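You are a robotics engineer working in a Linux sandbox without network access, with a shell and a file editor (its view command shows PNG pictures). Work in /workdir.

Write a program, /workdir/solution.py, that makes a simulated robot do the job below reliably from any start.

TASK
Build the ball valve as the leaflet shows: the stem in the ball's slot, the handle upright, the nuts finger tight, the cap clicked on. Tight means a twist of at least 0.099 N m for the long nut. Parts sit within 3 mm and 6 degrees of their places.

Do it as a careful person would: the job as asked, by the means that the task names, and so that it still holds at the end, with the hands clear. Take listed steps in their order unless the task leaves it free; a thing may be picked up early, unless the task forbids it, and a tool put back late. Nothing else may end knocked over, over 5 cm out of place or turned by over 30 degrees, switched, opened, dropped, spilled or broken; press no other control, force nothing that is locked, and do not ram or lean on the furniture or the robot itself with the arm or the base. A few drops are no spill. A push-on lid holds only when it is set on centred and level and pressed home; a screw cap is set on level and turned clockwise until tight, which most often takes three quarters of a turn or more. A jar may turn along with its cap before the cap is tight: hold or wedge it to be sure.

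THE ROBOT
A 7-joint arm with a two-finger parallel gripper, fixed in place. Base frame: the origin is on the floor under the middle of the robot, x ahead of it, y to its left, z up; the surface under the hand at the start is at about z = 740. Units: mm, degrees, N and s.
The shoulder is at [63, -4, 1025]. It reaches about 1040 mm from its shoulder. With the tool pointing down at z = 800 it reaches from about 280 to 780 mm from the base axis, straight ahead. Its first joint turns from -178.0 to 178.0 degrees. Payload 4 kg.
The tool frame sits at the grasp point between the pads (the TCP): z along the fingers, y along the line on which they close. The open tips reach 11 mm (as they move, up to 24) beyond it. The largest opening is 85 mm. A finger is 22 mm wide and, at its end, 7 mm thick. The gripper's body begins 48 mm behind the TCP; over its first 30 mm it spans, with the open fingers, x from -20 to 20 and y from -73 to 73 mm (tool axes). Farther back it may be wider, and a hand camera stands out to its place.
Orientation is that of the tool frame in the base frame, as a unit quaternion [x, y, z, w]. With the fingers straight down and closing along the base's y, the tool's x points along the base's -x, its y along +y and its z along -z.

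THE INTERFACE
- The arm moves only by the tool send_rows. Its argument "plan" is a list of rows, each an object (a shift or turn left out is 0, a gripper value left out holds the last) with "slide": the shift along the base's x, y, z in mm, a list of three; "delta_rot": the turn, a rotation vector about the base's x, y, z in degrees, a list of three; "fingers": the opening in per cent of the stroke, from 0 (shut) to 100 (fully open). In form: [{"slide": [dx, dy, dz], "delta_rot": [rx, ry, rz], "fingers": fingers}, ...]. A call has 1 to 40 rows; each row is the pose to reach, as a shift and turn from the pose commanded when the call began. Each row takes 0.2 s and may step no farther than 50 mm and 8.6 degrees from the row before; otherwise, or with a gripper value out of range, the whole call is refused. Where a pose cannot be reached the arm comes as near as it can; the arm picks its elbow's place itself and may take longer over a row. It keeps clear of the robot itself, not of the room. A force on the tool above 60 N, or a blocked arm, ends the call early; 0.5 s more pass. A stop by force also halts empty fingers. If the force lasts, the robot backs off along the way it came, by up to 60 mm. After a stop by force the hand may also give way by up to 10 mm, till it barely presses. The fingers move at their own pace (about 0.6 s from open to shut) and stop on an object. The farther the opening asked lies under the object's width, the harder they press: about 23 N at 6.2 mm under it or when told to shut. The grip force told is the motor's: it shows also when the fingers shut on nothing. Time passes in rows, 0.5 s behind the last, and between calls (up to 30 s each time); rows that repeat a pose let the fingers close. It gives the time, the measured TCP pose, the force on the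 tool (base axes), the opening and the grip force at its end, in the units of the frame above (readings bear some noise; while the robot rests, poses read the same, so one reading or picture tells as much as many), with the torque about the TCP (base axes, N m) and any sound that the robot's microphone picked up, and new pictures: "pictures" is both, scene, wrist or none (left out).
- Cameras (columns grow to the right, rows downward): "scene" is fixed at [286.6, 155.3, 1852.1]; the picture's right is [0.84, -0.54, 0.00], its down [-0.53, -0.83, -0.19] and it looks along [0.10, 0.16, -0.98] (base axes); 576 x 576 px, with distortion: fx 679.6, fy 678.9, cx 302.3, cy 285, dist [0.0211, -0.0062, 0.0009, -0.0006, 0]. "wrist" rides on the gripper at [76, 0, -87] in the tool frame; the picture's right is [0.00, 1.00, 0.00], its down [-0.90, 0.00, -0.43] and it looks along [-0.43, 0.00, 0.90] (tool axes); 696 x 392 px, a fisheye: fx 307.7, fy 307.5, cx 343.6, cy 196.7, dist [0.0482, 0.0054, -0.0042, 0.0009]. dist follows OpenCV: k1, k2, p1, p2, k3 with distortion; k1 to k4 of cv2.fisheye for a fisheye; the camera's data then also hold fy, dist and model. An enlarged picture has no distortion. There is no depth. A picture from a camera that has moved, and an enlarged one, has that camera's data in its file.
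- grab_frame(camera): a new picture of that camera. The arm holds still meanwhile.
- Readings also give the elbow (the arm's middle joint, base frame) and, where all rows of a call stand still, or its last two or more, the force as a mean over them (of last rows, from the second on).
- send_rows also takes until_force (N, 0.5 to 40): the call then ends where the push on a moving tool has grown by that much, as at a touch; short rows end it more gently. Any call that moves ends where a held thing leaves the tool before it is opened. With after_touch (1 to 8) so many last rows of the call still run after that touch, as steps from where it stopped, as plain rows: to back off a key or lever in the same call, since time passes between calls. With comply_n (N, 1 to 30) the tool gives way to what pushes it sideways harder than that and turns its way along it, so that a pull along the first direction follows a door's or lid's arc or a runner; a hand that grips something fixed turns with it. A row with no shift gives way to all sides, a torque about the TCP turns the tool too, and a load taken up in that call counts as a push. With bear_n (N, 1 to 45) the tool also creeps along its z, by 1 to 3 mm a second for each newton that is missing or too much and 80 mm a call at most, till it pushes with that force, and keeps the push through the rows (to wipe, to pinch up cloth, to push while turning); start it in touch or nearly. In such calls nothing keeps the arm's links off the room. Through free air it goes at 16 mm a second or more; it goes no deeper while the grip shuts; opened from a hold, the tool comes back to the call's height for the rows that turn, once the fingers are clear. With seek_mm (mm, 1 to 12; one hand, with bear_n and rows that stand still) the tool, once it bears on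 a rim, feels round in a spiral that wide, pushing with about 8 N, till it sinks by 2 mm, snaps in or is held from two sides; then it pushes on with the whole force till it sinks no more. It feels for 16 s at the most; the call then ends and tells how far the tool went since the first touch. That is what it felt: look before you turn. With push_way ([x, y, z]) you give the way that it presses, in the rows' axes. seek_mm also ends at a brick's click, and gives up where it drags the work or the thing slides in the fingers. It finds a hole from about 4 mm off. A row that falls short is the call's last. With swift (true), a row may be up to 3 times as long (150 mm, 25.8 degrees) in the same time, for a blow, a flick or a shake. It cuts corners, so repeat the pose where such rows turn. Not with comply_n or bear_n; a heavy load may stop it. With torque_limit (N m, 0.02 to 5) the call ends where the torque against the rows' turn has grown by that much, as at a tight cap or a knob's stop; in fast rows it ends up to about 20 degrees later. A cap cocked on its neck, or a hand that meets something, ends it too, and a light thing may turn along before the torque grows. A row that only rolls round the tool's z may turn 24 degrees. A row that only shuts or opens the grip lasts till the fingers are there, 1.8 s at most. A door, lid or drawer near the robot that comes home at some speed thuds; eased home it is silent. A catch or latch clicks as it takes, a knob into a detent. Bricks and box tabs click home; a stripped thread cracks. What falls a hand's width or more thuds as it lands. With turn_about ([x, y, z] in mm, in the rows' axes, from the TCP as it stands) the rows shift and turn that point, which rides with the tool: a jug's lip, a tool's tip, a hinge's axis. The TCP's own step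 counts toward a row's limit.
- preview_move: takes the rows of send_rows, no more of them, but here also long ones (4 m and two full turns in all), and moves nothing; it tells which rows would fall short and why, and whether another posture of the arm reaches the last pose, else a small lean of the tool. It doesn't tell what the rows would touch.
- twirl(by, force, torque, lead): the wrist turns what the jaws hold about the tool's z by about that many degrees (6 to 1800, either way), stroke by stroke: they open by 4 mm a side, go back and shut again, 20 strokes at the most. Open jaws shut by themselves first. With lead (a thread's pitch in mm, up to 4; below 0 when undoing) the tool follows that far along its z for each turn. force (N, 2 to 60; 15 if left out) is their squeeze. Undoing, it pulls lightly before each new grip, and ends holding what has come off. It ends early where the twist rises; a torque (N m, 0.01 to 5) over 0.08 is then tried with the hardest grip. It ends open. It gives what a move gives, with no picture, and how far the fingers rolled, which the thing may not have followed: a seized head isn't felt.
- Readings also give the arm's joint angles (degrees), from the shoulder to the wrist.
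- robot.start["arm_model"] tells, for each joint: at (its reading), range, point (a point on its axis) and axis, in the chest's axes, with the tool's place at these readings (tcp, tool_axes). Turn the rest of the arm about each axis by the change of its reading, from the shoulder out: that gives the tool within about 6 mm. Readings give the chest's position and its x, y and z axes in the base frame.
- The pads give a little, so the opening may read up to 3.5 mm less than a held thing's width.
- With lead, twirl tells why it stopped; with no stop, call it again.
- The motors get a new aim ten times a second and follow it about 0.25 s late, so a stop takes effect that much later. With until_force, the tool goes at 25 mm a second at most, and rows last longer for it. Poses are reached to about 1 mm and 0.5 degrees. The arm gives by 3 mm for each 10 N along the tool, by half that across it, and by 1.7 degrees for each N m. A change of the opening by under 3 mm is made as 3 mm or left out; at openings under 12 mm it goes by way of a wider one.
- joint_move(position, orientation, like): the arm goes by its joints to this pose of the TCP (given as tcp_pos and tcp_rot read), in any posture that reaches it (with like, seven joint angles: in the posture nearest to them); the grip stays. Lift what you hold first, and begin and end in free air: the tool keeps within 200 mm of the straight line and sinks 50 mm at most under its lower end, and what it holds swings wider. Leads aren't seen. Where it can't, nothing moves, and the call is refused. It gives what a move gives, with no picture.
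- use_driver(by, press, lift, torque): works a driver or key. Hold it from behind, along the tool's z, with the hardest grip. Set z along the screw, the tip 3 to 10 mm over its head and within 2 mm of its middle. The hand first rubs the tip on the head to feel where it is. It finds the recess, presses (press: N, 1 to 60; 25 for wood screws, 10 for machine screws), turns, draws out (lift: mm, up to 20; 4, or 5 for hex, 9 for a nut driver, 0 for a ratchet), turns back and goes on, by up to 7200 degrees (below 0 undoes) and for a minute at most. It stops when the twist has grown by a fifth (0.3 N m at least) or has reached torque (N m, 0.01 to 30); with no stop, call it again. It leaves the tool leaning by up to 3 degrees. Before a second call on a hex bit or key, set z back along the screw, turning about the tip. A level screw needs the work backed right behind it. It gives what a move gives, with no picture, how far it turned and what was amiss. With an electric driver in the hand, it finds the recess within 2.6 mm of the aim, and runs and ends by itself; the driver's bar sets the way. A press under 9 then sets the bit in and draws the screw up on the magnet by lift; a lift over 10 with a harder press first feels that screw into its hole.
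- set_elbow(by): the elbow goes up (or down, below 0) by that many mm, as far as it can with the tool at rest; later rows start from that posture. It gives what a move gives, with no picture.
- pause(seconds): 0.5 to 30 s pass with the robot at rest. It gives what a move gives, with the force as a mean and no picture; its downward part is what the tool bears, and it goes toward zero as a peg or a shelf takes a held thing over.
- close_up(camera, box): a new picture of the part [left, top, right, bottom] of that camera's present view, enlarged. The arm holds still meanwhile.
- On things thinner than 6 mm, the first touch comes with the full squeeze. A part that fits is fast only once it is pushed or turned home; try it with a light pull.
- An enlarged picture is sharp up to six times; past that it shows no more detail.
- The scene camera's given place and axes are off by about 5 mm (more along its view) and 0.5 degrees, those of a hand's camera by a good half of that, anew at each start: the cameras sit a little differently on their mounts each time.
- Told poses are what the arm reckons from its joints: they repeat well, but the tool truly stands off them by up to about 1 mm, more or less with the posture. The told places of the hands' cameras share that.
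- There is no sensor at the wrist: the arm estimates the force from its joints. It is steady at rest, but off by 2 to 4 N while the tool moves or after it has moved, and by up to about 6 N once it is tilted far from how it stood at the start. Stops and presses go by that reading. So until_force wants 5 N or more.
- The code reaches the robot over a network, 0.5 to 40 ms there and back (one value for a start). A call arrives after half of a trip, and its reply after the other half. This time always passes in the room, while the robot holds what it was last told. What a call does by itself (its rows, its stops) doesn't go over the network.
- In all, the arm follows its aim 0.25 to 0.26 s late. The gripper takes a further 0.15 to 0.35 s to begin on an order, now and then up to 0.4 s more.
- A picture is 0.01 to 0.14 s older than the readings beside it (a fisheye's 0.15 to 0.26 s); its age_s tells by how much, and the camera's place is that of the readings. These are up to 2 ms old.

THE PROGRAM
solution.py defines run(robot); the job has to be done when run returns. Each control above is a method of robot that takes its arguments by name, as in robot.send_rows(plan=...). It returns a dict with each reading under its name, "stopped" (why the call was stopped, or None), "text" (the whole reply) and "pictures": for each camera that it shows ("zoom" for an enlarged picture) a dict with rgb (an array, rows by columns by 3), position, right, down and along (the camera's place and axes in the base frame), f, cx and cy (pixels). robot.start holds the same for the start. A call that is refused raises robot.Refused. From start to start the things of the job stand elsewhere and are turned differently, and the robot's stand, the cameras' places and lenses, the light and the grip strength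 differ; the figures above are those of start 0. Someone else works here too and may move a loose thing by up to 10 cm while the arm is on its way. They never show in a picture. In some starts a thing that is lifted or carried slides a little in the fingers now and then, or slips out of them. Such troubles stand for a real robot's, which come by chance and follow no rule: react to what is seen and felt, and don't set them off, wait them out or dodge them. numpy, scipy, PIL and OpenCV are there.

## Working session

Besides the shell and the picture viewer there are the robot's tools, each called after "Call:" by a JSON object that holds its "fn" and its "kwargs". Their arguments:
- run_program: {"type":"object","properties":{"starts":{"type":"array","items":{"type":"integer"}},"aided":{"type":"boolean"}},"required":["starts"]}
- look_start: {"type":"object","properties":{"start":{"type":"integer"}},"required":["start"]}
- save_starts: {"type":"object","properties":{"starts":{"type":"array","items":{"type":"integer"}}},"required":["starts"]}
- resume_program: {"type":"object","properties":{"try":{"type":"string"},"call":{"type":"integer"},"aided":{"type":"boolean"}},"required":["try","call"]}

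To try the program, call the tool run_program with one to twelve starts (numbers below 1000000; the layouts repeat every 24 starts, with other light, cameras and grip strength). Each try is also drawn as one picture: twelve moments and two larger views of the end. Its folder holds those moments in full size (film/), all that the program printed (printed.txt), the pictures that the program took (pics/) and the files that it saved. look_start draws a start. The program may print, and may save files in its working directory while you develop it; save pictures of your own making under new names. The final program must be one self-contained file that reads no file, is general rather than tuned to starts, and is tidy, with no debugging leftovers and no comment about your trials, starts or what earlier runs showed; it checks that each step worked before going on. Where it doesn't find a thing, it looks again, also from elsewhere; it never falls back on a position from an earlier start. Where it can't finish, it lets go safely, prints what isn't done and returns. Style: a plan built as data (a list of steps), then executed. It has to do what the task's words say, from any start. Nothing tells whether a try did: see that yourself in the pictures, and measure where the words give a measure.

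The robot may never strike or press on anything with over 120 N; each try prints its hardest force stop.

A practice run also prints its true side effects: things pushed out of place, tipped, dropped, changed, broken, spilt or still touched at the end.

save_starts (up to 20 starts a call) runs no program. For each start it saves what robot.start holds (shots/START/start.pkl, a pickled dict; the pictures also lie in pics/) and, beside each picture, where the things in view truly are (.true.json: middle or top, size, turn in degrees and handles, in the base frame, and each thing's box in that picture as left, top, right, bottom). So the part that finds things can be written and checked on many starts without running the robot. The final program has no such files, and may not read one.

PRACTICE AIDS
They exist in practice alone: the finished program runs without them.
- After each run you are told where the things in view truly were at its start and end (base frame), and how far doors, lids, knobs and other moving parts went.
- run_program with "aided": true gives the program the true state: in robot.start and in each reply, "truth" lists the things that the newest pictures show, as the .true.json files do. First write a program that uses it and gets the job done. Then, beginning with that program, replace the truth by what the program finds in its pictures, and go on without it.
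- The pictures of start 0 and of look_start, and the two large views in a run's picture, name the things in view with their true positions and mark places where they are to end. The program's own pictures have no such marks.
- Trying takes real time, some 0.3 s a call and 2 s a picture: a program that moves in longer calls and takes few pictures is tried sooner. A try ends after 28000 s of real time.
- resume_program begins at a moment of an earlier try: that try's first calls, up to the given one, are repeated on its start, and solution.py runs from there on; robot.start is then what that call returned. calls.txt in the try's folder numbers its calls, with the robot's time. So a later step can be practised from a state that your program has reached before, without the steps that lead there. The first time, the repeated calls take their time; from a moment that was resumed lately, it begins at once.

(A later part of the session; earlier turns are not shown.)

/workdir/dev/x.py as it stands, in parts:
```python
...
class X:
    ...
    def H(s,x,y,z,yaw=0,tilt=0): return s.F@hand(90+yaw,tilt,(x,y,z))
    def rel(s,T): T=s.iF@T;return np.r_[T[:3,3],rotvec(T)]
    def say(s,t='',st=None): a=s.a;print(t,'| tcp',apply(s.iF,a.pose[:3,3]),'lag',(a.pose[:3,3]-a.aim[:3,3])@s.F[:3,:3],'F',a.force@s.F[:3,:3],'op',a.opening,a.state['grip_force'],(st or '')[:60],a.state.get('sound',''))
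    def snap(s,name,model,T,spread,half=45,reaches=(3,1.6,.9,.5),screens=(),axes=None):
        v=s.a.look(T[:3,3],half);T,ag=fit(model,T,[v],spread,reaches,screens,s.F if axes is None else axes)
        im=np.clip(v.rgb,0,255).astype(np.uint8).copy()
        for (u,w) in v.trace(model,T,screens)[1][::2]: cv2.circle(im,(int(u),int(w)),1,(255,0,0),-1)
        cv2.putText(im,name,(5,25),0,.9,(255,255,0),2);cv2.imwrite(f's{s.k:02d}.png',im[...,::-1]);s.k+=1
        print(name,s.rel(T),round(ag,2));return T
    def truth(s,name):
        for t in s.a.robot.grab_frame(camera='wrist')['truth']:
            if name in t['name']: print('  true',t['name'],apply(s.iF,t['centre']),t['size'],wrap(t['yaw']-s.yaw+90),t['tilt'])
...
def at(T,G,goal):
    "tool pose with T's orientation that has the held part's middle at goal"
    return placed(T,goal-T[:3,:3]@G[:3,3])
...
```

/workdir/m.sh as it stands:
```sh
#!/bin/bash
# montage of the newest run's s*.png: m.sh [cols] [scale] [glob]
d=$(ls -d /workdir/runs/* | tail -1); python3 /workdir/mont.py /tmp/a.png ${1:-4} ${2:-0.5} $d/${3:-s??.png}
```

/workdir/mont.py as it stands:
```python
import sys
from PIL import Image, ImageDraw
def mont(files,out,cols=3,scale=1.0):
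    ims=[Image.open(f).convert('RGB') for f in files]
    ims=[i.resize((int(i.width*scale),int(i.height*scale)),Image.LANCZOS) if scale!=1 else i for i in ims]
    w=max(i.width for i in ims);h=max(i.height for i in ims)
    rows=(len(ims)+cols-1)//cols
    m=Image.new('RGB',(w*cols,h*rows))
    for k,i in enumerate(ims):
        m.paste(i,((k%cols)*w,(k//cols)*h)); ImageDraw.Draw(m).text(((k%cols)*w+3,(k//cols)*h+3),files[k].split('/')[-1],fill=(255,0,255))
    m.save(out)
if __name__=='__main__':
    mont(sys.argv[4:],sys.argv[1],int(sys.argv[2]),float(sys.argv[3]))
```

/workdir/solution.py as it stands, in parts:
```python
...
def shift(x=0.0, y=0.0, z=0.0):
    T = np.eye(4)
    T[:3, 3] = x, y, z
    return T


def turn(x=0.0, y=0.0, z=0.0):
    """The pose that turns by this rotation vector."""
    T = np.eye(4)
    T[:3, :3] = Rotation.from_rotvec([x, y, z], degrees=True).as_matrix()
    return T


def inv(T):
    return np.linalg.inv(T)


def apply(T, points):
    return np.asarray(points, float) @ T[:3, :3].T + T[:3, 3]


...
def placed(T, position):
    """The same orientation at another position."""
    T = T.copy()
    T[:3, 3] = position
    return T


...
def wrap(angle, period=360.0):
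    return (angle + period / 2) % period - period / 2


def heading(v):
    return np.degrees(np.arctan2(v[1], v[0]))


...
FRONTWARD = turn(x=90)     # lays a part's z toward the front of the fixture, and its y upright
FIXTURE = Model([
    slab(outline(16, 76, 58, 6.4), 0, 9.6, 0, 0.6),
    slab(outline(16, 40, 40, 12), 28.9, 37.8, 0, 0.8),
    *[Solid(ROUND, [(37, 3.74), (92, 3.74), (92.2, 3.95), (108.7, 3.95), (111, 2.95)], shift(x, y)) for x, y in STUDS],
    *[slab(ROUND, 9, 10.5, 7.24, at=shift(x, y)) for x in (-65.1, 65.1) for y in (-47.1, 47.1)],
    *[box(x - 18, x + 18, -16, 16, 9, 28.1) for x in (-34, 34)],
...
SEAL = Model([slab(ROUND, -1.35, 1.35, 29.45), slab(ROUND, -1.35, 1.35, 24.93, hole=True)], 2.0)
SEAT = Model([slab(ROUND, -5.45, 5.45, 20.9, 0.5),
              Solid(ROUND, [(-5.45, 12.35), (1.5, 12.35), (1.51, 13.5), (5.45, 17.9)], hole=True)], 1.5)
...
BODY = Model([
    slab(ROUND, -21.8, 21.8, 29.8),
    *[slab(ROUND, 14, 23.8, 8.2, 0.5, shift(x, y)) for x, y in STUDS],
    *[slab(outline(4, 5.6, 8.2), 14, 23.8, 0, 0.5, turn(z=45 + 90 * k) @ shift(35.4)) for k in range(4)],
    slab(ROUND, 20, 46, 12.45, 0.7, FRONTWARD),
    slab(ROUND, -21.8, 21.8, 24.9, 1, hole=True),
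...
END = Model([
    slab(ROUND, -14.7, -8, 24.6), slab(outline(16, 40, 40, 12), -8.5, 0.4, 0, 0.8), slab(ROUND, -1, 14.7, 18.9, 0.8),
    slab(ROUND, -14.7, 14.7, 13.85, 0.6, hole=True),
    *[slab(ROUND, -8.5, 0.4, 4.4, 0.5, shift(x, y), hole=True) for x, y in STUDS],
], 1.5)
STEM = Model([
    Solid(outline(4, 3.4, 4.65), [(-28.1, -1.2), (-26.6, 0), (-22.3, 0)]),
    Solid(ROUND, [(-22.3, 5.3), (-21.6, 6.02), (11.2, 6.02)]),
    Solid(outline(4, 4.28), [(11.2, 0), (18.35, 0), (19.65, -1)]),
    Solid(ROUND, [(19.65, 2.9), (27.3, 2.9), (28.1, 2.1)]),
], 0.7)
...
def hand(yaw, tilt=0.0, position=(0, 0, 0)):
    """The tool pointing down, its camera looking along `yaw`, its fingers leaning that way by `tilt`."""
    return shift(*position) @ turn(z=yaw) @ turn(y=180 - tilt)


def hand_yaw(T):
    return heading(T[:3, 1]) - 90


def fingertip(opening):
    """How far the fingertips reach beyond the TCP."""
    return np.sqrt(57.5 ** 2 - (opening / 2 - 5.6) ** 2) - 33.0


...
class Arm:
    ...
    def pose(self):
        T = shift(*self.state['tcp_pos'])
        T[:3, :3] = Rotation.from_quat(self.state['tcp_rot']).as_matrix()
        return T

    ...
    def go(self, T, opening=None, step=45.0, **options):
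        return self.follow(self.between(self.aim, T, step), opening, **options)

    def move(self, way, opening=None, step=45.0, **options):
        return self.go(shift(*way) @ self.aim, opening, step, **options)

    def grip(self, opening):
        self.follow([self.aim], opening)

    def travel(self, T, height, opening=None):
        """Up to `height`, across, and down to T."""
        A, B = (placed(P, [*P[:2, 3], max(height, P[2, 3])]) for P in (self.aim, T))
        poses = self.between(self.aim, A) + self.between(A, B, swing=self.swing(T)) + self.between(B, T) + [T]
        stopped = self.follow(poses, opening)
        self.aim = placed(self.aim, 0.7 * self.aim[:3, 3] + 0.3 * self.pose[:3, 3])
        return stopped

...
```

Call:
{"fn": "run_program", "kwargs": {"starts": [13], "aided": true}}

```text
start 13: the program ran to its end; ended at 70 s after 50 calls; force stops 0; side effects: none; picture: runs/012_start13/film.png
truly, at the start (base frame, mm): body seal middle [580.0, 222.0, 755.0], turned -94.0 degrees; body seal middle [575.0, 304.0, 755.0], turned -90.0 degrees; ball seat middle [349.0, -65.0, 746.0], turned -109.0 degrees; ball seat middle [443.0, 277.0, 745.0], turned -85.0 degrees; slotted ball middle [390.0, 83.0, 756.0], turned 170.0 degrees; centre body middle [351.0, 209.0, 763.0], turned 152.0 degrees; upper valve end middle [490.0, 373.0, 755.0], turned -1.0 degrees; stud washer middle [560.0, -125.0, 747.0], turned -96.0 degrees; stud washer middle [580.0, -160.0, 755.0], turned -90.0 degrees; stud washer middle [540.0, -179.0, 747.0], turned -81.0 degrees; stud washer middle [553.0, -243.0, 747.0], turned -107.0 degrees; valve stem middle [400.0, -123.0, 752.0], turned -93.0 degrees; gland ring middle [415.0, -159.0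, 757.0], turned -90.0 degrees; wing handle middle [415.0, -211.0, 781.0], turned -90.0 degrees; long nut middle [484.0, 207.0, 746.0], turned -58.0 degrees; long nut middle [419.0, -394.0, 746.0], turned -30.0 degrees
truly, at the end (base frame, mm): body seal middle [515.0, 49.0, 782.0], turned -91.0 degrees; body seal middle [575.0, 304.0, 755.0], turned -90.0 degrees; ball seat middle [515.0, 49.0, 786.0], turned -110.0 degrees; ball seat middle [443.0, 277.0, 745.0], turned -85.0 degrees; slotted ball middle [516.0, 49.0, 803.0], turned -90.0 degrees; centre body middle [511.0, 50.0, 806.0], turned -90.0 degrees; upper valve end middle [490.0, 373.0, 755.0], turned -1.0 degrees; stud washer middle [560.0, -125.0, 747.0], turned -96.0 degrees; stud washer middle [580.0, -160.0, 755.0], turned -90.0 degrees; stud washer middle [540.0, -179.0, 747.0], turned -81.0 degrees; stud washer middle [553.0, -243.0, 747.0], turned -107.0 degrees; valve stem middle [400.0, -123.0, 752.0], turned -93.0 degrees; gland ring middle [415.0, -159.0, 757.0], turned -90.0 degrees; wing handle middle [415.0, -211.0, 781.0], turned -90.0 degrees; long nut middle [484.0, 207.0, 746.0], turned -58.0 degrees; long nut middle [419.0, -394.0, 746.0], turned -30.0 degrees
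1 stopped in row 5: the force on the tool changed by as much a 
[ 0.41 -0.14 45.05]
open | tcp [26.7  -0.25 68.3 ] lag [-0.1 -0.   0. ] F [ 1.5  1.2 -0.8] op 12.0 0.0  
open [-0.2  -1.26 40.76  0.26  0.42  0.  ] 0.9
left [-4.28 -3.24 38.52  4.39  0.83 -0.  ] 0.3
seat [ 115.32 -165.97    5.67   -0.01    0.01   90.1 ] 0.72
grip | tcp [ 115.39 -166.1    27.7 ] lag [ 0.07 -0.13 -0.2 ] F [1.1 1.3 0. ] op 41.6 37.7  
seat held moved [0.91 0.04 0.46] [-0.09 -0.33  0.  ] 0.52 fixture [ 0.96  0.02  0.33 -0.06 -0.04 -0.01] 0.6
touch | tcp [ 0.7 -0.8 68.3] lag [0. 0. 0.] F [-0.7 -0.7  0. ] op 41.6 37.3 stopped in row 10: the force on the tool changed by as much  
[-0.26  0.17 45.48]
left [ 1.02 -1.15 47.5  -0.73 -0.05  0.  ] 0.68
ball [ -32.49 -124.04   15.97    0.01   -0.    -99.25] 0.53
grip | tcp [ -31.88 -124.26   31.8 ] lag [ 0.6  -0.22 -0.6 ] F [ 0.   0.  -0.5] op 41.1 37.8  
ball [ -33.03 -123.46   16.41    0.02   -0.02 -100.05] 0.75
[-33.9, 65.8, -81.0, 99.7, 67.3, 78.2, 118.7]
ball held moved [-0.04  0.17 -0.48] [ 0.11  0.23 -0.02] 0.61 fixture [ 0.21 -0.28  0.31 -0.05 -0.01 -0.01] 0.61
touch | tcp [ 1.   0.6 78.7] lag [0. 0. 0.] F [ 0.6  1.1 -2.1] op 41.1 37.5 stopped in row 9: the force on the tool changed by as much a 
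[ 0.52  0.2  63.03]
left [ 1.03  1.18 64.62 -4.2  -2.13  0.32] 0.58
body [-155.27 -166.2    21.8     0.      0.   -117.73] 0.7
grip | tcp [-154.81 -166.57   38.8 ] lag [ 0.46 -0.37 -0.27] F [-1.8 -0.3 -2.1] op 58.8 37.4  
[-35.3, 61.2, -86.4, 95.5, 61.3, 83.8, 122.1]
body held moved [-0.72  0.26  0.26] [ 0.06 -0.02 -0.01] 0.66 fixture [ 0.22 -0.32  0.21 -0.01 -0.02 -0.02] 0.47
over | tcp [  0.3  -0.2 118. ] lag [-0.28  0.23 -0.47] F [ 0.7 -0.2 -3.6] op 58.8 37.4  
body held moved [-0.32 -0.07 -0.2 ] [-0.    0.05  0.04] 0.66 fixture [-0.4   0.48 -2.07  0.02  0.    0.  ] 0.4
touch | tcp [-0.2  0.2 82.3] lag [0. 0. 0.] F [ 0.8  0.7 -6.8] op 58.8 37.6 stopped in row 22: the force on the tool changed by as much  
[-0.13  0.28 67.32]
left [-0.93  0.43 61.84 -3.55  0.97  1.76] 0.29
  true body seal [ 0.2 -0.3 42. ] [58.0, 58.0, 3.0] -0.9000000000000057 0
  true body seal [-254.9    59.26   15.  ] [58.0, 58.0, 3.0] 0.09999999999999432 0
  true ball seat [ 0.2 -0.3 46. ] [41.0, 41.0, 11.0] -19.900000000000006 0
  true ball seat [-227.67  -72.7     5.  ] [41.0, 41.0, 11.0] 5.099999999999994 180
  true slotted ball [ 0.2  0.7 63. ] [41.0, 41.0, 32.0] 0.09999999999999432 0
  true centre body [-0.79 -4.3  66.  ] [74.0, 83.0, 46.0] 0.09999999999999432 0
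```

```bash
cd /workdir; ./m.sh 5 0.42
```

```text
(no output)
```

View /tmp/a.png

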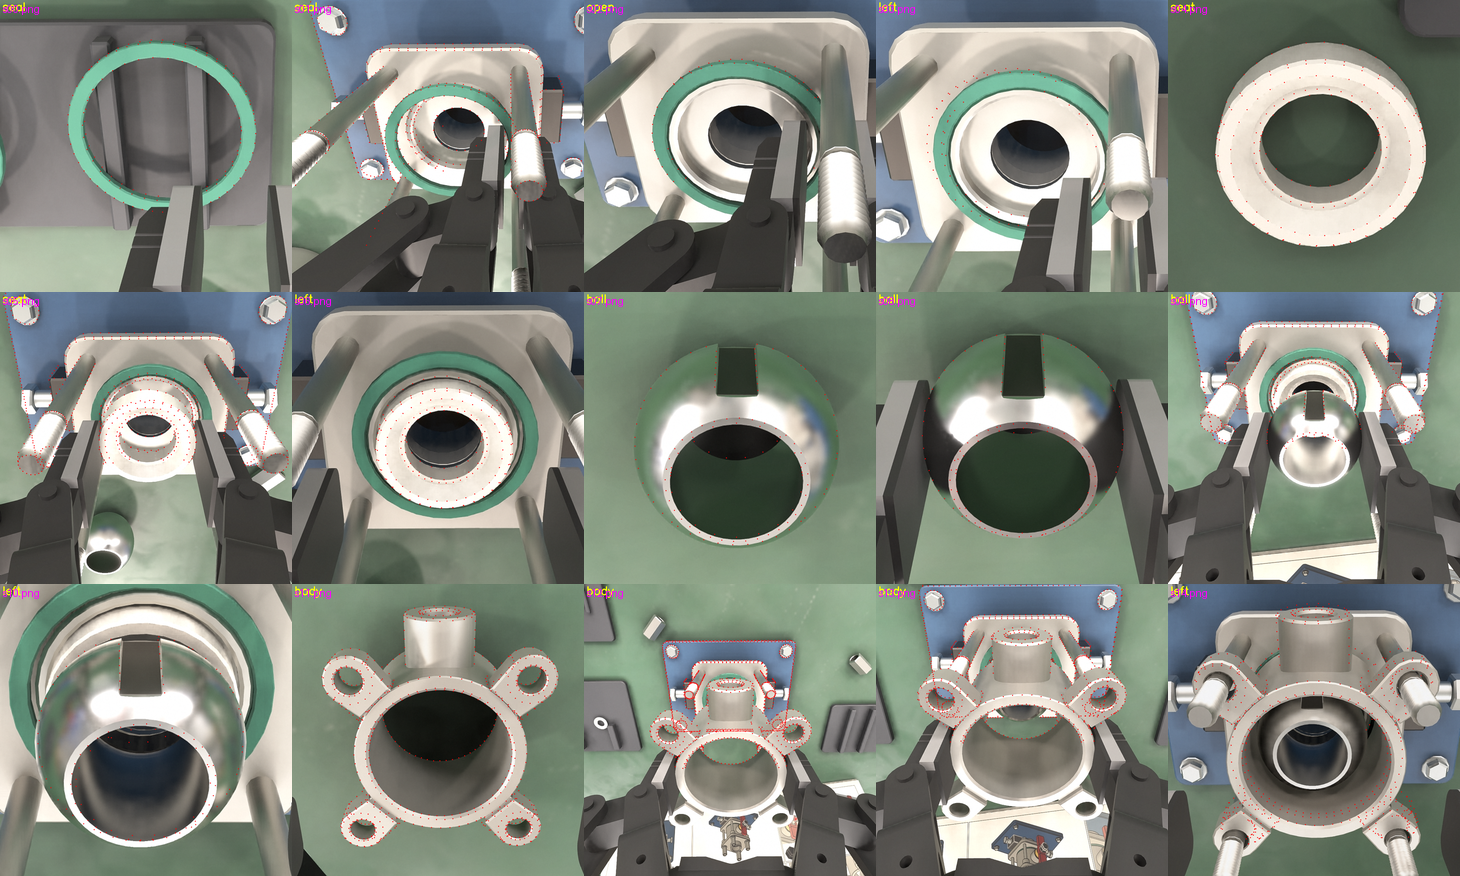

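```bash
cd /workdir; d=runs/012_start13; python3 mont.py /tmp/a.png 2 1 $d/s02.png $d/s06.png; cat $d/calls.txt | tr '\n' ';'; head -8 $d/printed.txt
```

```text
1 5.7 s send_rows;2 7.5 s send_rows;3 7.5 s close_up;4 8.3 s send_rows;5 9.6 s send_rows;6 12.3 s send_rows;7 12.4 s close_up;8 13.7 s send_rows;9 15.3 s send_rows;10 16.4 s send_rows;11 16.4 s close_up;12 17.2 s send_rows;13 17.2 s close_up;14 19.8 s send_rows;15 19.9 s close_up;16 20.8 s send_rows;17 22.4 s send_rows;18 25.1 s send_rows;19 25.1 s close_up;20 26.4 s send_rows;21 29.0 s send_rows;22 29.9 s send_rows;23 30.6 s send_rows;24 30.6 s close_up;25 34.5 s send_rows;26 34.5 s close_up;27 35.3 s send_rows;28 36.9 s send_rows;29 36.9 s close_up;30 41.3 s send_rows;31 41.3 s close_up;32 42.6 s send_rows;33 44.8 s send_rows;34 45.9 s send_rows;35 46.6 s send_rows;36 46.6 s close_up;37 51.3 s send_rows;38 51.3 s close_up;39 52.5 s send_rows;40 54.1 s send_rows;41 58.8 s send_rows;42 58.8 s close_up;43 60.7 s send_rows;44 60.7 s close_up;45 62.6 s send_rows;46 67.5 s send_rows;47 68.6 s send_rows;48 69.5 s send_rows;49 69.5 s close_up;50 70.2 s grab_frame;seal [-172.54   64.85   15.25   -0.     -0.      0.  ] 0.85
down | tcp [-146.81   64.74   38.1 ] lag [-0.18 -0.11 -0.16] F [4.   0.81 2.2 ] op 16.1 0.2  
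grip | tcp [-146.81   64.54   38.2 ] lag [-0.18 -0.31 -0.06] F [ 3.2   1.01 -2.3 ] op 6.5 37.5  
seal held moved [-0.28 -0.24  0.31] [ 0.04 -0.12 -0.  ] 0.85 fixture [ 0.47 -0.12 -0.02 -0.05 -0.07  0.09] 0.71
touch | tcp [26.8  -0.25 68.3 ] lag [0. 0. 0.] F [ 1.7  0.9 -0.1] op 6.5 37.1 stopped in row 5: the force on the tool changed by as much a 
[ 0.41 -0.14 45.05]
open | tcp [26.7  -0.25 68.3 ] lag [-0.1 -0.   0. ] F [ 1.5  1.2 -0.8] op 12.0 0.0  
open [-0.2  -1.26 40.76  0.26  0.42  0.  ] 0.9
```

View /tmp/a.png

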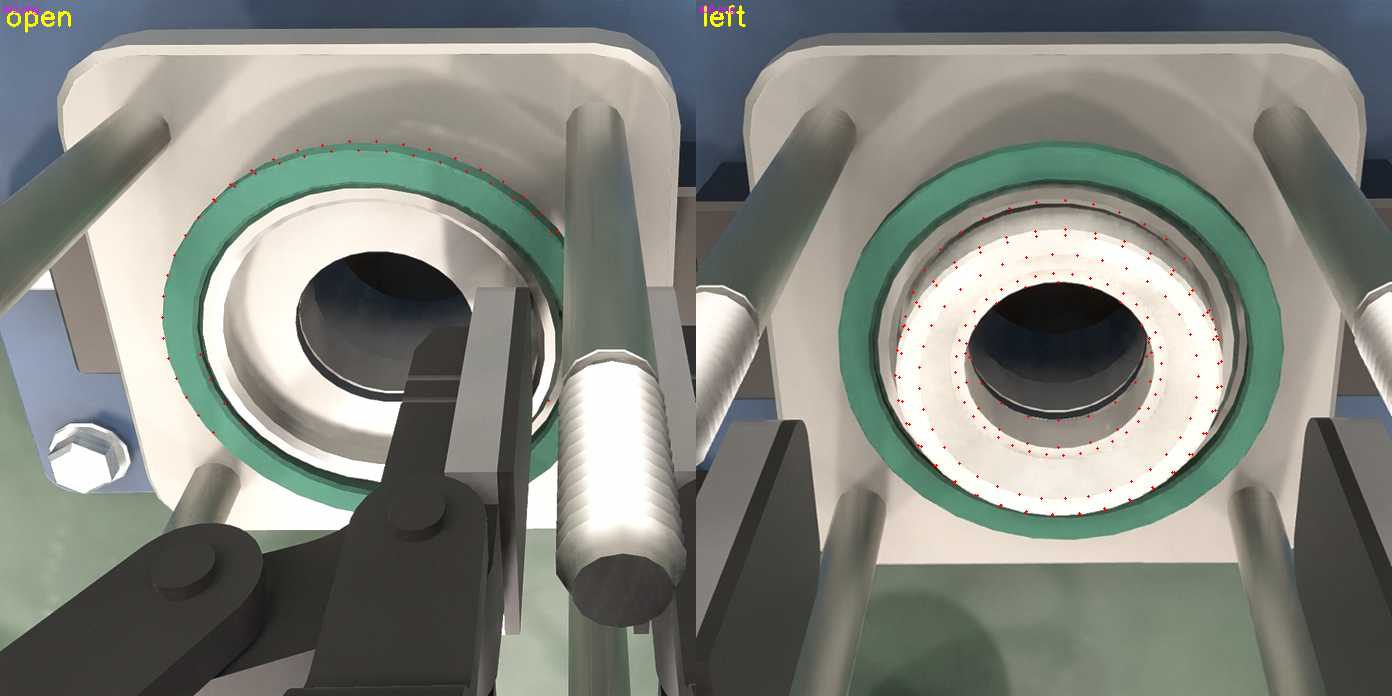

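```bash
cd /workdir/dev; cat > e8.py <<'E'
def run(robot):
    x=X(robot,13);a=x.a;F=x.F@shift(.5,-.1)
    a.go(x.H(.5,0,50+fingertip(51),180),51)
    st=a.move([0,0,-10],step=1,until_force=5);x.say('touch',st);print(fingertip(51))
    for i in range(8):
        a.move([0,0,-2]);x.say('press');print(a.state['text'].split('chest axes')[1].split('\n')[1:])
    a.move([0,0,30]);x.snap('left',SEAL,F@shift(0,0,41),(.5,.5,2,3,3,.01),screens=[(FIXTURE,F)]);x.truth('seal')
E
cat src/*.py x.py e8.py > ../solution.py
```

```text
(no output)
```

Call:
{"fn": "resume_program", "kwargs": {"try": "runs/012_start13", "call": 13, "aided": true}}

```text
start 13: the program ran to its end; ended at 27 s after 13 calls; force stops 0; side effects: none; picture: runs/013_start13/film.png
truly, at the start (base frame, mm): body seal middle [580.0, 222.0, 755.0], turned -94.0 degrees; body seal middle [575.0, 304.0, 755.0], turned -90.0 degrees; ball seat middle [349.0, -65.0, 746.0], turned -109.0 degrees; ball seat middle [443.0, 277.0, 745.0], turned -85.0 degrees; slotted ball middle [390.0, 83.0, 756.0], turned 170.0 degrees; centre body middle [351.0, 209.0, 763.0], turned 152.0 degrees; upper valve end middle [490.0, 373.0, 755.0], turned -1.0 degrees; stud washer middle [560.0, -125.0, 747.0], turned -96.0 degrees; stud washer middle [580.0, -160.0, 755.0], turned -90.0 degrees; stud washer middle [540.0, -179.0, 747.0], turned -81.0 degrees; stud washer middle [553.0, -243.0, 747.0], turned -107.0 degrees; valve stem middle [400.0, -123.0, 752.0], turned -93.0 degrees; gland ring middle [415.0, -159.0, 757.0], turned -90.0 degrees; wing handle middle [415.0, -211.0, 781.0], turned -90.0 degrees; long nut middle [484.0, 207.0, 746.0], turned -58.0 degrees; long nut middle [419.0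, -394.0, 746.0], turned -30.0 degrees
truly, at the end (base frame, mm): body seal middle [516.0, 49.0, 780.0], turned -92.0 degrees; body seal middle [575.0, 304.0, 755.0], turned -90.0 degrees; ball seat middle [349.0, -65.0, 746.0], turned -109.0 degrees; ball seat middle [443.0, 277.0, 745.0], turned -85.0 degrees; slotted ball middle [390.0, 83.0, 756.0], turned 170.0 degrees; centre body middle [351.0, 209.0, 763.0], turned 152.0 degrees; upper valve end middle [490.0, 373.0, 755.0], turned -1.0 degrees; stud washer middle [560.0, -125.0, 747.0], turned -96.0 degrees; stud washer middle [580.0, -160.0, 755.0], turned -90.0 degrees; stud washer middle [540.0, -179.0, 747.0], turned -81.0 degrees; stud washer middle [553.0, -243.0, 747.0], turned -107.0 degrees; valve stem middle [400.0, -123.0, 752.0], turned -93.0 degrees; gland ring middle [415.0, -159.0, 757.0], turned -90.0 degrees; wing handle middle [415.0, -211.0, 781.0], turned -90.0 degrees; long nut middle [484.0, 207.0, 746.0], turned -58.0 degrees; long nut middle [419.0, -394.0, 746.0], turned -30.0 degrees
touch | tcp [ 0.2  0.4 66.8] lag [0. 0. 0.] F [ 2.1  1.2 -0.3] op 50.7 0.2 stopped in row 7: the force on the tool changed by as much a 
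20.94664030317366
press | tcp [ 0.1  0.4 66.6] lag [-0.1 -0.   1.8] F [2.2 0.4 2.8] op 51.2 0.7  
[]
press | tcp [ 0.1  0.5 65.8] lag [-0.1  0.1  3. ] F [ 2.9  -0.59  6.6 ] op 51.2 0.9  
[]
press | tcp [-0.   0.6 65.5] lag [-0.2  0.2  4.7] F [ 3.   -1.09  9.6 ] op 51.5 1.9  
[]
press | tcp [-0.2  0.8 64.7] lag [-0.4  0.4  5.9] F [ 2.9  -2.19 12.1 ] op 52.0 2.9  
[]
press | tcp [-0.3  1.  62.8] lag [-0.5  0.6  6. ] F [ 2.1 -0.1 12.7] op 51.5 3.3  
[]
press | tcp [-0.1  1.  61.8] lag [-0.3  0.6  7. ] F [ 2.1 -0.3 12.6] op 52.0 3.0  
[]
press | tcp [ 0.1  1.  61.4] lag [-0.1  0.6  8.6] F [ 2.2 -1.  16.4] op 52.0 4.4  
[]
press | tcp [-0.   0.9 61. ] lag [-0.2  0.5 10.2] F [ 2.1 -2.2 20.8] op 52.8 6.3  
[]
   STOP stopped in row 1: the held thing left the tool; the commanded pose is now the measured one
left [ 0.23  0.41 38.44 -1.26  0.02  0.  ] 0.89
  true body seal [ 0.2  0.7 40. ] [58.0, 58.0, 3.0] -1.9000000000000057 0
  true body seal [-254.9    59.26   15.  ] [58.0, 58.0, 3.0] 0.09999999999999432 0
```

```bash
cd /workdir/dev; cat > e9.py <<'E'
def run(robot):
    x=X(robot,13);a=x.a;F=x.F;H=x.H(0,0,0,0)
    for f in (15,25,40):
        st=a.move([0,0,-20],step=1.5,until_force=f);x.say(f'press {f}',st)
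    a.grip(70);a.move([0,0,50]);B=x.snap('left',BODY,F@shift(0,0,62.5),(1,1,2,.5,.5,1),55,screens=[(FIXTURE,F),x.hand()]);x.truth('b')
    # stem
    P=shift(400,-123,752)@turn(z=-93)@FRONTWARD;c=x.rel(P)
    a.travel(x.H(c[0],c[1]-14,70,0),900,24);P=x.snap('stem',STEM,P,(4,4,.3,.1,5,5),35,screens=[x.hand()]);c=x.rel(P)
    y=heading(-P[:3,2])-x.yaw;q=apply(x.iF@P,[0,0,15])
    a.go(x.H(q[0],q[1],9.5+fingertip(12),y));x.say('down');a.grip(0);x.say('grip');G=inv(a.pose)@P
    goal=shift(0,-45.2,62.5)@FRONTWARD
    a.travel(F@shift(0,-36)@goal@inv(G),900);x.say('front');G,F2=x.both('stem',STEM,G,(2,2,2,3,3,3),[(BODY,shift(z=62.5))],70)
    B=x.snap('body',BODY,F@shift(0,0,62.5),(1,1,2,.5,.5,1),55,screens=[(FIXTURE,F),x.hand()])
    B=placed(F,B[:3,3]);goal=shift(0,-45.2,0)@FRONTWARD
    a.go(B@shift(0,-33)@goal@inv(G));st=a.move(F[:3,1]*40,step=2,until_force=10);x.say('in',st);print((inv(B)@a.pose@G)[:3,3])
    st=a.move(F[:3,1]*12,step=2,until_force=20);x.say('in',st);print((inv(B)@a.pose@G)[:3,3])
    a.grip(24);a.move(F[:3,1]*-20+[0,0,30]);x.snap('left',STEM,B@goal,(1,2,1,2,5,2),35,screens=[(BODY,B),x.hand()]);x.truth('stem')
    # seat
    P=shift(443,277,745.45)@turn(x=180);c=x.rel(P);H=x.H(0,0,0,180)
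    a.travel(x.H(c[0],c[1],70,180),900,55);P=x.snap('seat',SEAT,P,(4,4,.3,.1,.1,.01),30);c=x.rel(P)
    a.go(x.H(c[0],c[1],7.5+fingertip(42),180));a.grip(0);x.say('grip');G=inv(a.pose)@P
    a.travel(at(H,G,apply(F,[0,0,100])),900);G,F2=x.both('seat',SEAT,G,(2,2,2,3,3,.01),[(BODY,shift(z=62.5))],70)
    B=x.snap('body',BODY,F@shift(0,0,62.5),(1,1,1,.5,.5,1),55,screens=[(FIXTURE,F),x.hand(),(SEAT,a.pose@G)]);B=placed(F,B[:3,3])
    a.go(at(H,G,apply(B,[0,0,26])));st=a.move([0,0,-12],step=1,until_force=6);x.say('touch',st);print((inv(B)@a.pose@G)[:3,3])
    a.grip(50);a.move([0,0,30]);x.snap('left',SEAT,B@shift(0,0,17.3)@turn(x=180),(1,1,2,3,3,.01),screens=[(BODY,B),x.hand()]);x.truth('seat')
    # seal
    P=F@shift(-255,60,15.35)
    a.travel(x.H(-255+26,60,80,180),900,16)
    P=x.snap('seal',SEAL,P,(8,8,.3,.1,.1,.01),reaches=(10,6,3,1.5,.7),screens=[x.hand()]);c=x.rel(P)
    a.go(x.H(c[0]+25.9,c[1],14.3+fingertip(7),180));x.say('down');a.grip(0);x.say('grip');G=inv(a.pose)@P
    a.travel(at(H,G,apply(F,[0,0,96])),900)
    G,F2=x.both('seal',SEAL,G,(2,2,2,3,3,.01),[(BODY,shift(z=62.5))],70)
    B=x.snap('body',BODY,F@shift(0,0,62.5),(1,1,1,.5,.5,1),55,screens=[(FIXTURE,F),x.hand(),(SEAL,a.pose@G)]);B=placed(F,B[:3,3])
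    a.go(at(H,G,apply(B,[0,0,28])));st=a.move([0,0,-8],step=1,until_force=5);x.say('touch',st);print((inv(B)@a.pose@G)[:3,3])
    a.grip(12);a.move([0,0,30]);x.snap('left',SEAL,B@shift(0,0,23.2),(1,1,2,3,3,.01),screens=[(BODY,B),x.hand()]);x.truth('seal')
E
cat src/*.py x.py e9.py > ../solution.py
```

```text
(no output)
```

Call:
{"fn": "resume_program", "kwargs": {"try": "runs/012_start13", "call": 46, "aided": true}}

```text
start 13: the program ran to its end; ended at 140 s after 50 calls; force stops 0; side effects: none; picture: runs/014_start13/film.png
truly, at the start (base frame, mm): body seal middle [580.0, 222.0, 755.0], turned -94.0 degrees; body seal middle [575.0, 304.0, 755.0], turned -90.0 degrees; ball seat middle [349.0, -65.0, 746.0], turned -109.0 degrees; ball seat middle [443.0, 277.0, 745.0], turned -85.0 degrees; slotted ball middle [390.0, 83.0, 756.0], turned 170.0 degrees; centre body middle [351.0, 209.0, 763.0], turned 152.0 degrees; upper valve end middle [490.0, 373.0, 755.0], turned -1.0 degrees; stud washer middle [560.0, -125.0, 747.0], turned -96.0 degrees; stud washer middle [580.0, -160.0, 755.0], turned -90.0 degrees; stud washer middle [540.0, -179.0, 747.0], turned -81.0 degrees; stud washer middle [553.0, -243.0, 747.0], turned -107.0 degrees; valve stem middle [400.0, -123.0, 752.0], turned -93.0 degrees; gland ring middle [415.0, -159.0, 757.0], turned -90.0 degrees; wing handle middle [415.0, -211.0, 781.0], turned -90.0 degrees; long nut middle [484.0, 207.0, 746.0], turned -58.0 degrees; long nut middle [419.0, -394.0, 746.0], turned -30.0 degrees
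truly, at the end (base frame, mm): body seal middle [515.0, 50.0, 779.0], turned -90.0 degrees; body seal middle [516.0, 50.0, 826.0], turned -89.0 degrees; ball seat middle [515.0, 50.0, 786.0], turned -112.0 degrees; ball seat middle [515.0, 50.0, 821.0], turned -85.0 degrees; slotted ball middle [516.0, 50.0, 803.0], turned -90.0 degrees; centre body middle [511.0, 50.0, 804.0], turned -90.0 degrees; upper valve end middle [490.0, 373.0, 755.0], turned -1.0 degrees; stud washer middle [560.0, -125.0, 747.0], turned -96.0 degrees; stud washer middle [580.0, -160.0, 755.0], turned -90.0 degrees; stud washer middle [540.0, -179.0, 747.0], turned -81.0 degrees; stud washer middle [553.0, -243.0, 747.0], turned -107.0 degrees; valve stem middle [468.0, 50.0, 802.0], turned -89.0 degrees; gland ring middle [415.0, -159.0, 757.0], turned -90.0 degrees; wing handle middle [415.0, -211.0, 781.0], turned -90.0 degrees; long nut middle [484.0, 207.0, 746.0], turned -58.0 degrees; long nut middle [419.0, -394.0, 746.0], turned -30.0 degrees
rue slotted ball [ 0.2  0.7 63. ] [41.0, 41.0, 32.0] 0.09999999999999432 0
  true centre body [-0.79 -4.3  64.  ] [74.0, 83.0, 46.0] 0.09999999999999432 0
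stem [ 172.28 -115.42   11.99   89.92   -0.74   -3.86] 0.77
down | tcp [ 171.33 -131.2    34.  ] lag [-0.18 -0.8   0.  ] F [-0.2  0.5 -0.7] op 24.4 0.1  
grip | tcp [ 171.33 -131.3    34.  ] lag [-0.18 -0.9   0.  ] F [ 1.3 -0.2 -0.2] op 12.0 37.9  
front | tcp [ -1.23 -97.6   84.3 ] lag [-0.23 -0.32 -0.12] F [1.1 0.1 0.9] op 12.0 37.9  
stem held moved [-0.67  0.33 -1.03] [-0.95 -0.21  2.41] 0.64 fixture [-0.61 -0.07 -0.78  0.01  0.01 -0.08] 0.31
body [ 0.   0.  62.5  0.   0.  -0. ] 0.0
in | tcp [ -0.5 -57.7  84.3] lag [-0.31 -2.97  0.78] F [-0.99 -5.9   1.2 ] op 12.0 38.2  
[ -0.42 -41.37   0.63]
in | tcp [ -0.3 -56.5  83.5] lag [0. 0. 0.] F [ 0.  -2.8 -2.4] op 12.0 38.2 stopped in row 6: the force on the tool changed by as much a 
[ -0.21 -40.21  -0.21]
left [ -0.43 -48.74  63.56  90.92   0.44   1.21] 0.72
  true valve stem [ -0.72 -47.3   62.  ] [12.0, 12.0, 56.0] 1.0999999999999943 91
seat [-226.81  -71.69    5.52  127.17  127.39   -0.  ] 0.89
grip | tcp [-226.78  -71.3    30.  ] lag [0.04 0.4  0.1 ] F [-0.4 -1.3 -0.4] op 41.6 37.6  
seat held moved [ 0.44 -0.07 -0.29] [-0.07 -0.27  0.  ] 0.64 fixture [-0.   -0.19  0.23 -0.06 -0.01  0.  ] 0.57
body [ 0.58  1.21 62.87 -0.01 -0.01 -0.04] 0.67
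touch | tcp [  0.1   1.8 107.3] lag [0. 0. 0.] F [-0.1  0.5 -2. ] op 41.6 38.6 stopped in row 10: the force on the tool changed by as much  
[-0.59  0.63 20.24]
left [   0.66    0.61   84.75 -178.09    0.     -1.63] 0.85
  true ball seat [-0.8 -0.3 46. ] [41.0, 41.0, 11.0] -21.900000000000006 0
  true ball seat [-0.8  0.7 81. ] [41.0, 41.0, 11.0] 5.099999999999994 177
seal [-253.49   59.66   15.03    0.01   -0.01   -0.  ] 0.82
down | tcp [-227.4   59.3   38.5] lag [ 0.19 -0.35 -0.26] F [ 1.5 -0.3 -0.2] op 15.6 0.1  
grip | tcp [-227.4   59.3   38.4] lag [ 0.19 -0.35 -0.36] F [ 1.4 -0.3 -0.7] op 6.5 37.3  
seal held moved [ 0.39  0.24 -0.57] [-0.01 -0.3   0.  ] 0.82 fixture [-0.34  0.16  0.4  -0.04 -0.04  0.06] 0.54
body [ 0.3   1.17 63.01 -0.1   0.05 -0.03] 0.64
touch | tcp [ 27.2    0.95 110.4 ] lag [0. 0. 0.] F [ 1.1 -1.5  0.3] op 6.5 37.2 stopped in row 6: the force on the tool changed by as much a 
[ 0.96  0.56 24.69]
left [ 0.37  0.12 86.34  5.07 -3.48  0.  ] 0.67
  true body seal [-0.8 -0.3 39. ] [58.0, 58.0, 3.0] 0.09999999999999432 0
  true body seal [-0.8  0.7 86. ] [58.0, 58.0, 3.0] 1.0999999999999943 0
```

```bash
cd /workdir; ./m.sh 5 0.42; d=$(ls -d runs/* | tail -1); head -12 $d/printed.txt
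```

```text
press 15 | tcp [-0.2  0.5 81.2] lag [0. 0. 0.] F [ 0.4  0.7 -4.9] op 58.8 37.4 stopped in row 8: the force on the tool changed by as much a 
press 25 | tcp [-0.   1.4 73.2] lag [ 0.2  0.9 12. ] F [ 3.6  -1.89 19.2 ] op 58.8 38.1  
press 40 | tcp [ 0.1  2.8 57.5] lag [ 0.3  2.3 16.3] F [ 5.2  -0.19 27.5 ] op 58.8 37.6  
left [ 0.19  0.18 63.8  -0.3  -0.07  0.02] 0.67
  true body seal [-0.8 -0.3 40. ] [58.0, 58.0, 3.0] -0.9000000000000057 0
  true body seal [-254.9    59.26   15.  ] [58.0, 58.0, 3.0] 0.09999999999999432 0
  true ball seat [ 0.2 -0.3 46. ] [41.0, 41.0, 11.0] -19.900000000000006 0
  true ball seat [-227.67  -72.7     5.  ] [41.0, 41.0, 11.0] 5.099999999999994 180
  true slotted ball [ 0.2  0.7 63. ] [41.0, 41.0, 32.0] 0.09999999999999432 0
  true centre body [-0.79 -4.3  64.  ] [74.0, 83.0, 46.0] 0.09999999999999432 0
stem [ 172.28 -115.42   11.99   89.92   -0.74   -3.86] 0.77
down | tcp [ 171.33 -131.2    34.  ] lag [-0.18 -0.8   0.  ] F [-0.2  0.5 -0.7] op 24.4 0.1  
```

View /tmp/a.png

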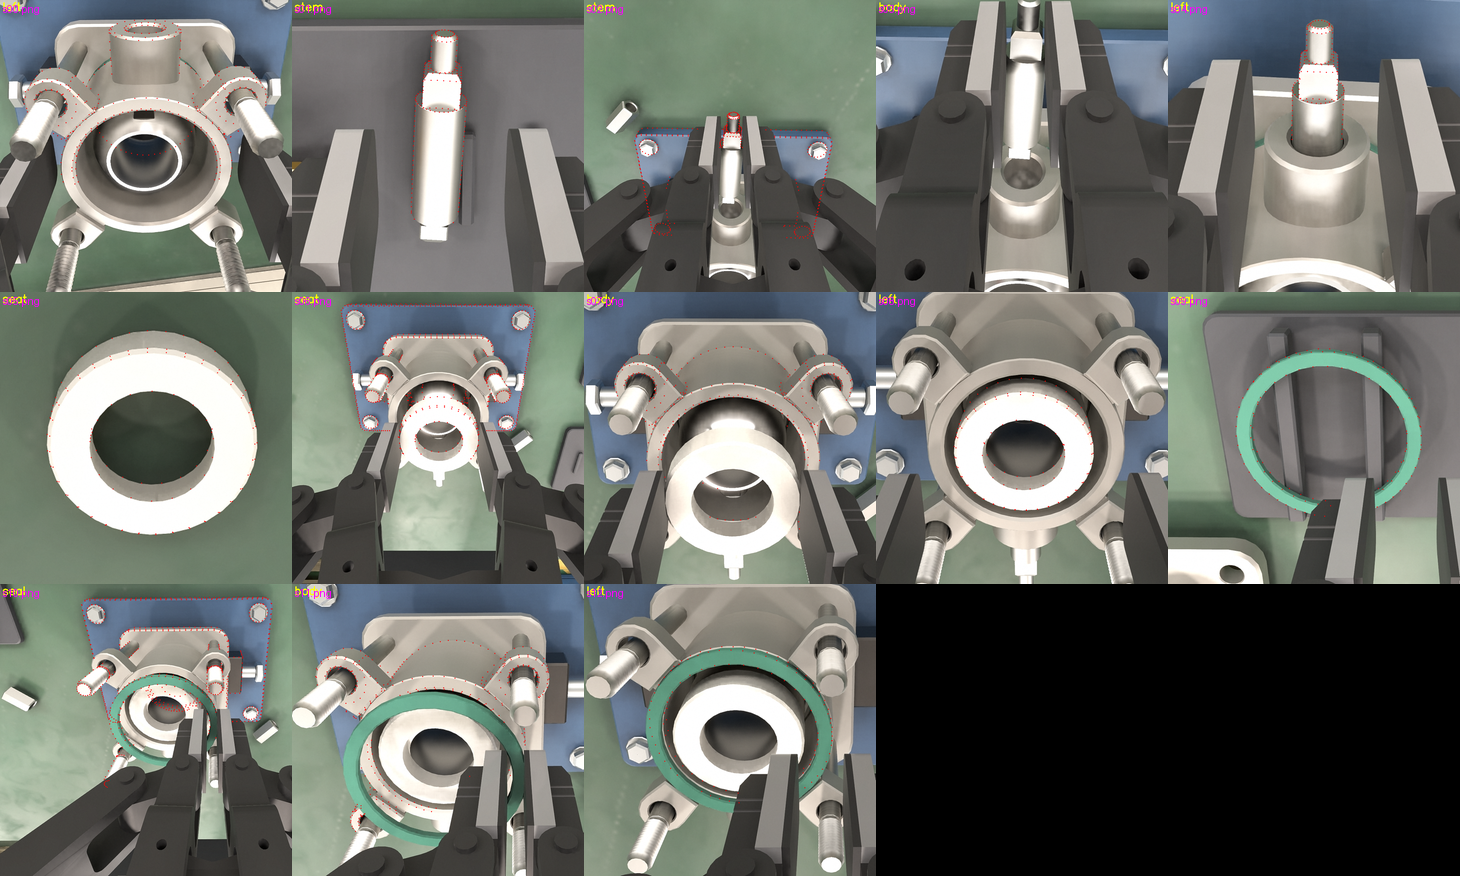

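```bash
cd /workdir/dev; tail -1 ../runs/014_start13/calls.txt; cat > e10.py <<'E'
def run(robot):
    x=X(robot,13);a=x.a;F=x.F;B=F@shift(0,0,63)
    a.travel(x.H(0,-92,57+fingertip(0),0),900,0);x.say('front')
    st=a.move(F[:3,1]*12,step=1,until_force=5);x.say('touch',st)
    for i in range(8): a.move(F[:3,1]*2);x.say('push')
    a.move(F[:3,1]*-25);x.truth('stem')
    # end
    P=shift(490,373,754.7)@turn(z=-1);c=x.rel(P);y=wrap(c[5],90)+180
    a.travel(x.H(c[0],c[1],85,y),900,52);P=x.snap('end',END,P,(4,4,.3,.1,.1,5),55,screens=[x.hand()]);c=x.rel(P);y=wrap(c[5],90)+180
    a.go(x.H(c[0],c[1],17+fingertip(38),y));a.grip(0);x.say('grip');G=inv(a.pose)@P
    goal=min([F@shift(z=125)@turn(z=k) for k in (0,90,180,270)],key=lambda g:abs(wrap(hand_yaw(g@inv(G))-x.yaw-180)))
    a.travel(goal@inv(G),900);G,F2=x.both('end',END,G,(2,2,2,3,3,3),[(BODY,shift(z=63))],80)
    a.go(F2@inv(F)@goal@inv(G));st=a.move([0,0,-35],step=2,until_force=10);x.say('touch',st);print((inv(F2)@a.pose@G)[:3,3])
    for i in range(3): a.move([0,0,-2]);x.say('push')
    a.grip(50);a.move([0,0,30]);x.truth('end');a.grip(36);st=a.move([0,0,-30],step=2,until_force=5);x.say('touch',st);print(fingertip(36))
    for i in range(8): a.move([0,0,-2]);x.say('push')
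    a.move([0,0,50]);x.snap('left',END,F@shift(0,0,96),(1,1,3,1,1,1),55,screens=[(FIXTURE,F),x.hand()]);x.truth('')
E
cat src/*.py x.py e10.py > ../solution.py
```

```text
96 139.6 s grab_frame
```

Call:
{"fn": "resume_program", "kwargs": {"try": "runs/014_start13", "call": 96, "aided": true}}

```text
start 13: the program ran to its end; ended at 191 s after 41 calls; force stops 0; side effects: bv end is still touched; picture: runs/015_start13/film.png
truly, at the start (base frame, mm): body seal middle [580.0, 222.0, 755.0], turned -94.0 degrees; body seal middle [575.0, 304.0, 755.0], turned -90.0 degrees; ball seat middle [349.0, -65.0, 746.0], turned -109.0 degrees; ball seat middle [443.0, 277.0, 745.0], turned -85.0 degrees; slotted ball middle [390.0, 83.0, 756.0], turned 170.0 degrees; centre body middle [351.0, 209.0, 763.0], turned 152.0 degrees; upper valve end middle [490.0, 373.0, 755.0], turned -1.0 degrees; stud washer middle [560.0, -125.0, 747.0], turned -96.0 degrees; stud washer middle [580.0, -160.0, 755.0], turned -90.0 degrees; stud washer middle [540.0, -179.0, 747.0], turned -81.0 degrees; stud washer middle [553.0, -243.0, 747.0], turned -107.0 degrees; valve stem middle [400.0, -123.0, 752.0], turned -93.0 degrees; gland ring middle [415.0, -159.0, 757.0], turned -90.0 degrees; wing handle middle [415.0, -211.0, 781.0], turned -90.0 degrees; long nut middle [484.0, 207.0, 746.0], turned -58.0 degrees; long nut middle [419.0, -394.0, 746.0], turned -30.0 degrees
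truly, at the end (base frame, mm): body seal middle [515.0, 50.0, 780.0], turned -90.0 degrees; ball seat middle [515.0, 50.0, 820.0], turned -90.0 degrees; centre body middle [511.0, 50.0, 804.0], turned -90.0 degrees; upper valve end middle [516.0, 50.0, 871.0], turned 0.0 degrees; stud washer middle [560.0, -125.0, 747.0], turned -96.0 degrees; stud washer middle [580.0, -160.0, 755.0], turned -90.0 degrees; stud washer middle [540.0, -179.0, 747.0], turned -81.0 degrees; stud washer middle [553.0, -243.0, 747.0], turned -107.0 degrees; valve stem middle [471.0, 50.0, 802.0], turned -90.0 degrees; gland ring middle [415.0, -159.0, 757.0], turned -90.0 degrees; wing handle middle [415.0, -211.0, 781.0], turned -90.0 degrees; long nut middle [484.0, 207.0, 746.0], turned -58.0 degrees; long nut middle [419.0, -394.0, 746.0], turned -30.0 degrees; long nut middle [580.0, -372.0, 746.0], turned 99.0 degrees; long nut middle [443.0, -33.0, 746.0], turned 145.0 degrees; stem cap middle [406.0, -257.0, 754.0], turned -100.0 degrees
as much  
[  0.09   0.61 100.29]
push | tcp [ -0.4  -0.7 124.2] lag [-0.1 -0.5  0.3] F [ 0.5 -0.3 -5.1] op 36.9 38.0  
push | tcp [ -0.6  -0.2 123.3] lag [-0.3 -0.   1.4] F [ 0.6 -0.3 -3.2] op 36.9 37.7  
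push | tcp [ -0.3  -0.2 122.3] lag [0.  0.  2.4] F [ 0.8 -0.7 -0.4] op 36.9 38.0  
  true upper valve end [-0.8 -0.3 97. ] [80.0, 80.0, 29.0] 90.10000000000002 1
touch | tcp [ -0.4  -0.9 120.6] lag [-0.1 -0.7  0.7] F [ 1.8  0.7 -0.6] op 36.9 0.6  
23.147039102698905
push | tcp [ -0.1  -1.1 119.8] lag [ 0.2 -0.9  1.9] F [1.4 0.2 2.2] op 36.9 1.0  
push | tcp [ -0.1  -1.  119.8] lag [ 0.2 -0.8  3.9] F [ 1.7 -0.6  5.1] op 36.9 0.9  
push | tcp [ -0.1  -1.  119.7] lag [ 0.2 -0.8  5.8] F [ 1.6 -1.8  9.1] op 36.9 1.1  
push | tcp [ -0.2  -1.  119.7] lag [ 0.1 -0.8  7.8] F [ 1.71 -2.9  13.  ] op 36.9 2.4  
push | tcp [ -0.1  -1.  119.8] lag [ 0.2 -0.8  9.9] F [ 1.71 -3.9  17.  ] op 36.9 36.4  
push | tcp [ -0.1  -1.  119.8] lag [ 0.2 -0.8 11.9] F [ 2.01 -5.   20.6 ] op 36.9 37.2  
push | tcp [ -0.1  -1.  119.8] lag [ 0.2 -0.8 13.9] F [ 2.21 -6.1  24.6 ] op 36.9 37.1  
push | tcp [ -0.1  -1.  119.8] lag [ 0.2 -0.8 15.9] F [ 2.31 -7.2  28.5 ] op 36.9 36.7  
left [-0.79 -0.61 96.61  0.32  0.09 -0.01] 0.13
  true body seal [-0.8 -0.3 40. ] [58.0, 58.0, 3.0] 0.09999999999999432 0
  true ball seat [-0.8  0.7 46. ] [41.0, 41.0, 11.0] -22.900000000000006 0
  true ball seat [-0.8 -0.3 80. ] [41.0, 41.0, 11.0] 0.09999999999999432 179
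  true slotted ball [-0.8  0.7 63. ] [41.0, 41.0, 32.0] 0.09999999999999432 0
  true centre body [-0.79 -4.3  64.  ] [74.0, 83.0, 46.0] 0.09999999999999432 0
  true upper valve end [ -0.8   0.7 131. ] [80.0, 80.0, 29.0] 90.10000000000002 0
  true stud washer [174.12  45.     7.  ] [17.0, 17.0, 2.0] -5.900000000000006 0
  true stud washer [209.09  65.07  15.  ] [17.0, 17.0, 2.0] 0.09999999999999432 0
  true stud washer [228.16  25.1    7.  ] [17.0, 17.0, 2.0] 9.099999999999994 0
  true stud washer [292.13  38.21   7.  ] [17.0, 17.0, 2.0] -16.900000000000006 0
  true valve stem [ -0.72 -44.3   62.  ] [12.0, 12.0, 56.0] 0.09999999999999432 90
  true gland ring [208.37 -99.94  17.  ] [22.0, 22.0, 10.0] 0.09999999999999432 90
  true wing handle [260.37 -99.85  41.  ] [18.0, 69.0, 8.0] 0.09999999999999432 90
  true long nut [-157.75  -31.58    6.  ] [13.0, 15.0, 24.0] 32.099999999999994 90
  true long nut [443.37 -95.53   6.  ] [13.0, 15.0, 24.0] 60.099999999999994 90
  true long nut [421.09  65.44   6.  ] [13.0, 15.0, 24.0] -170.89999999999998 90
```

```bash
cd /workdir; ./m.sh 3 0.6; d=$(ls -d runs/* | tail -1); head -14 $d/printed.txt
```

```text
front | tcp [ -0.04 -91.8   80.5 ] lag [-0.03  0.14 -0.51] F [2.  0.5 0.6] op 0.0 30.3  
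touch | tcp [  0.04 -80.1   80.9 ] lag [ 0.05 -0.16 -0.11] F [ 1.5 -1.6 -0.6] op 0.0 28.0  
push | tcp [  0.24 -79.8   80.9 ] lag [ 0.25 -1.86 -0.11] F [ 0.71 -3.5   0.  ] op 0.0 27.9  
push | tcp [  0.24 -78.4   80.5 ] lag [ 0.25 -2.46 -0.51] F [ 0.11 -5.4   0.6 ] op 0.0 28.0  
push | tcp [  0.24 -78.2   80.6 ] lag [ 0.25 -4.26 -0.41] F [ 0.21 -7.1  -0.9 ] op 0.0 27.6  
push | tcp [  0.14 -78.1   80.6 ] lag [ 0.15 -6.16 -0.41] F [  0.82 -11.2    2.8 ] op 0.0 27.8  
push | tcp [  0.24 -78.    80.6 ] lag [ 0.25 -8.06 -0.41] F [ -0.17 -14.4    3.9 ] op 0.0 28.1  
push | tcp [  0.14 -77.9   80.7 ] lag [ 0.15 -9.96 -0.31] F [ -0.07 -17.8    5.1 ] op 0.0 28.2  
push | tcp [  0.14 -77.6   80.8 ] lag [  0.15 -11.66  -0.21] F [  0.24 -21.8    6.5 ] op 0.0 28.1  
push | tcp [  0.14 -77.6   80.8 ] lag [  0.15 -13.66  -0.21] F [ -0.36 -23.6    6.7 ] op 0.0 28.3  
  true valve stem [ -0.72 -44.3   62.  ] [12.0, 12.0, 56.0] 0.09999999999999432 90
end [-323.04  -25.62   14.62   -0.01    0.01   89.25] 0.74
grip | tcp [-323.16  -25.76   40.1 ] lag [-0.12 -0.14  0.18] F [ 2.3 -1.3 -1.6] op 36.9 38.1  
end held moved [ 0.81 -0.36 -0.34] [-0.02 -0.22 -0.  ] 0.62 fixture [-0.48  0.02  0.46 -0.02 -0.   -0.01] 0.41
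```

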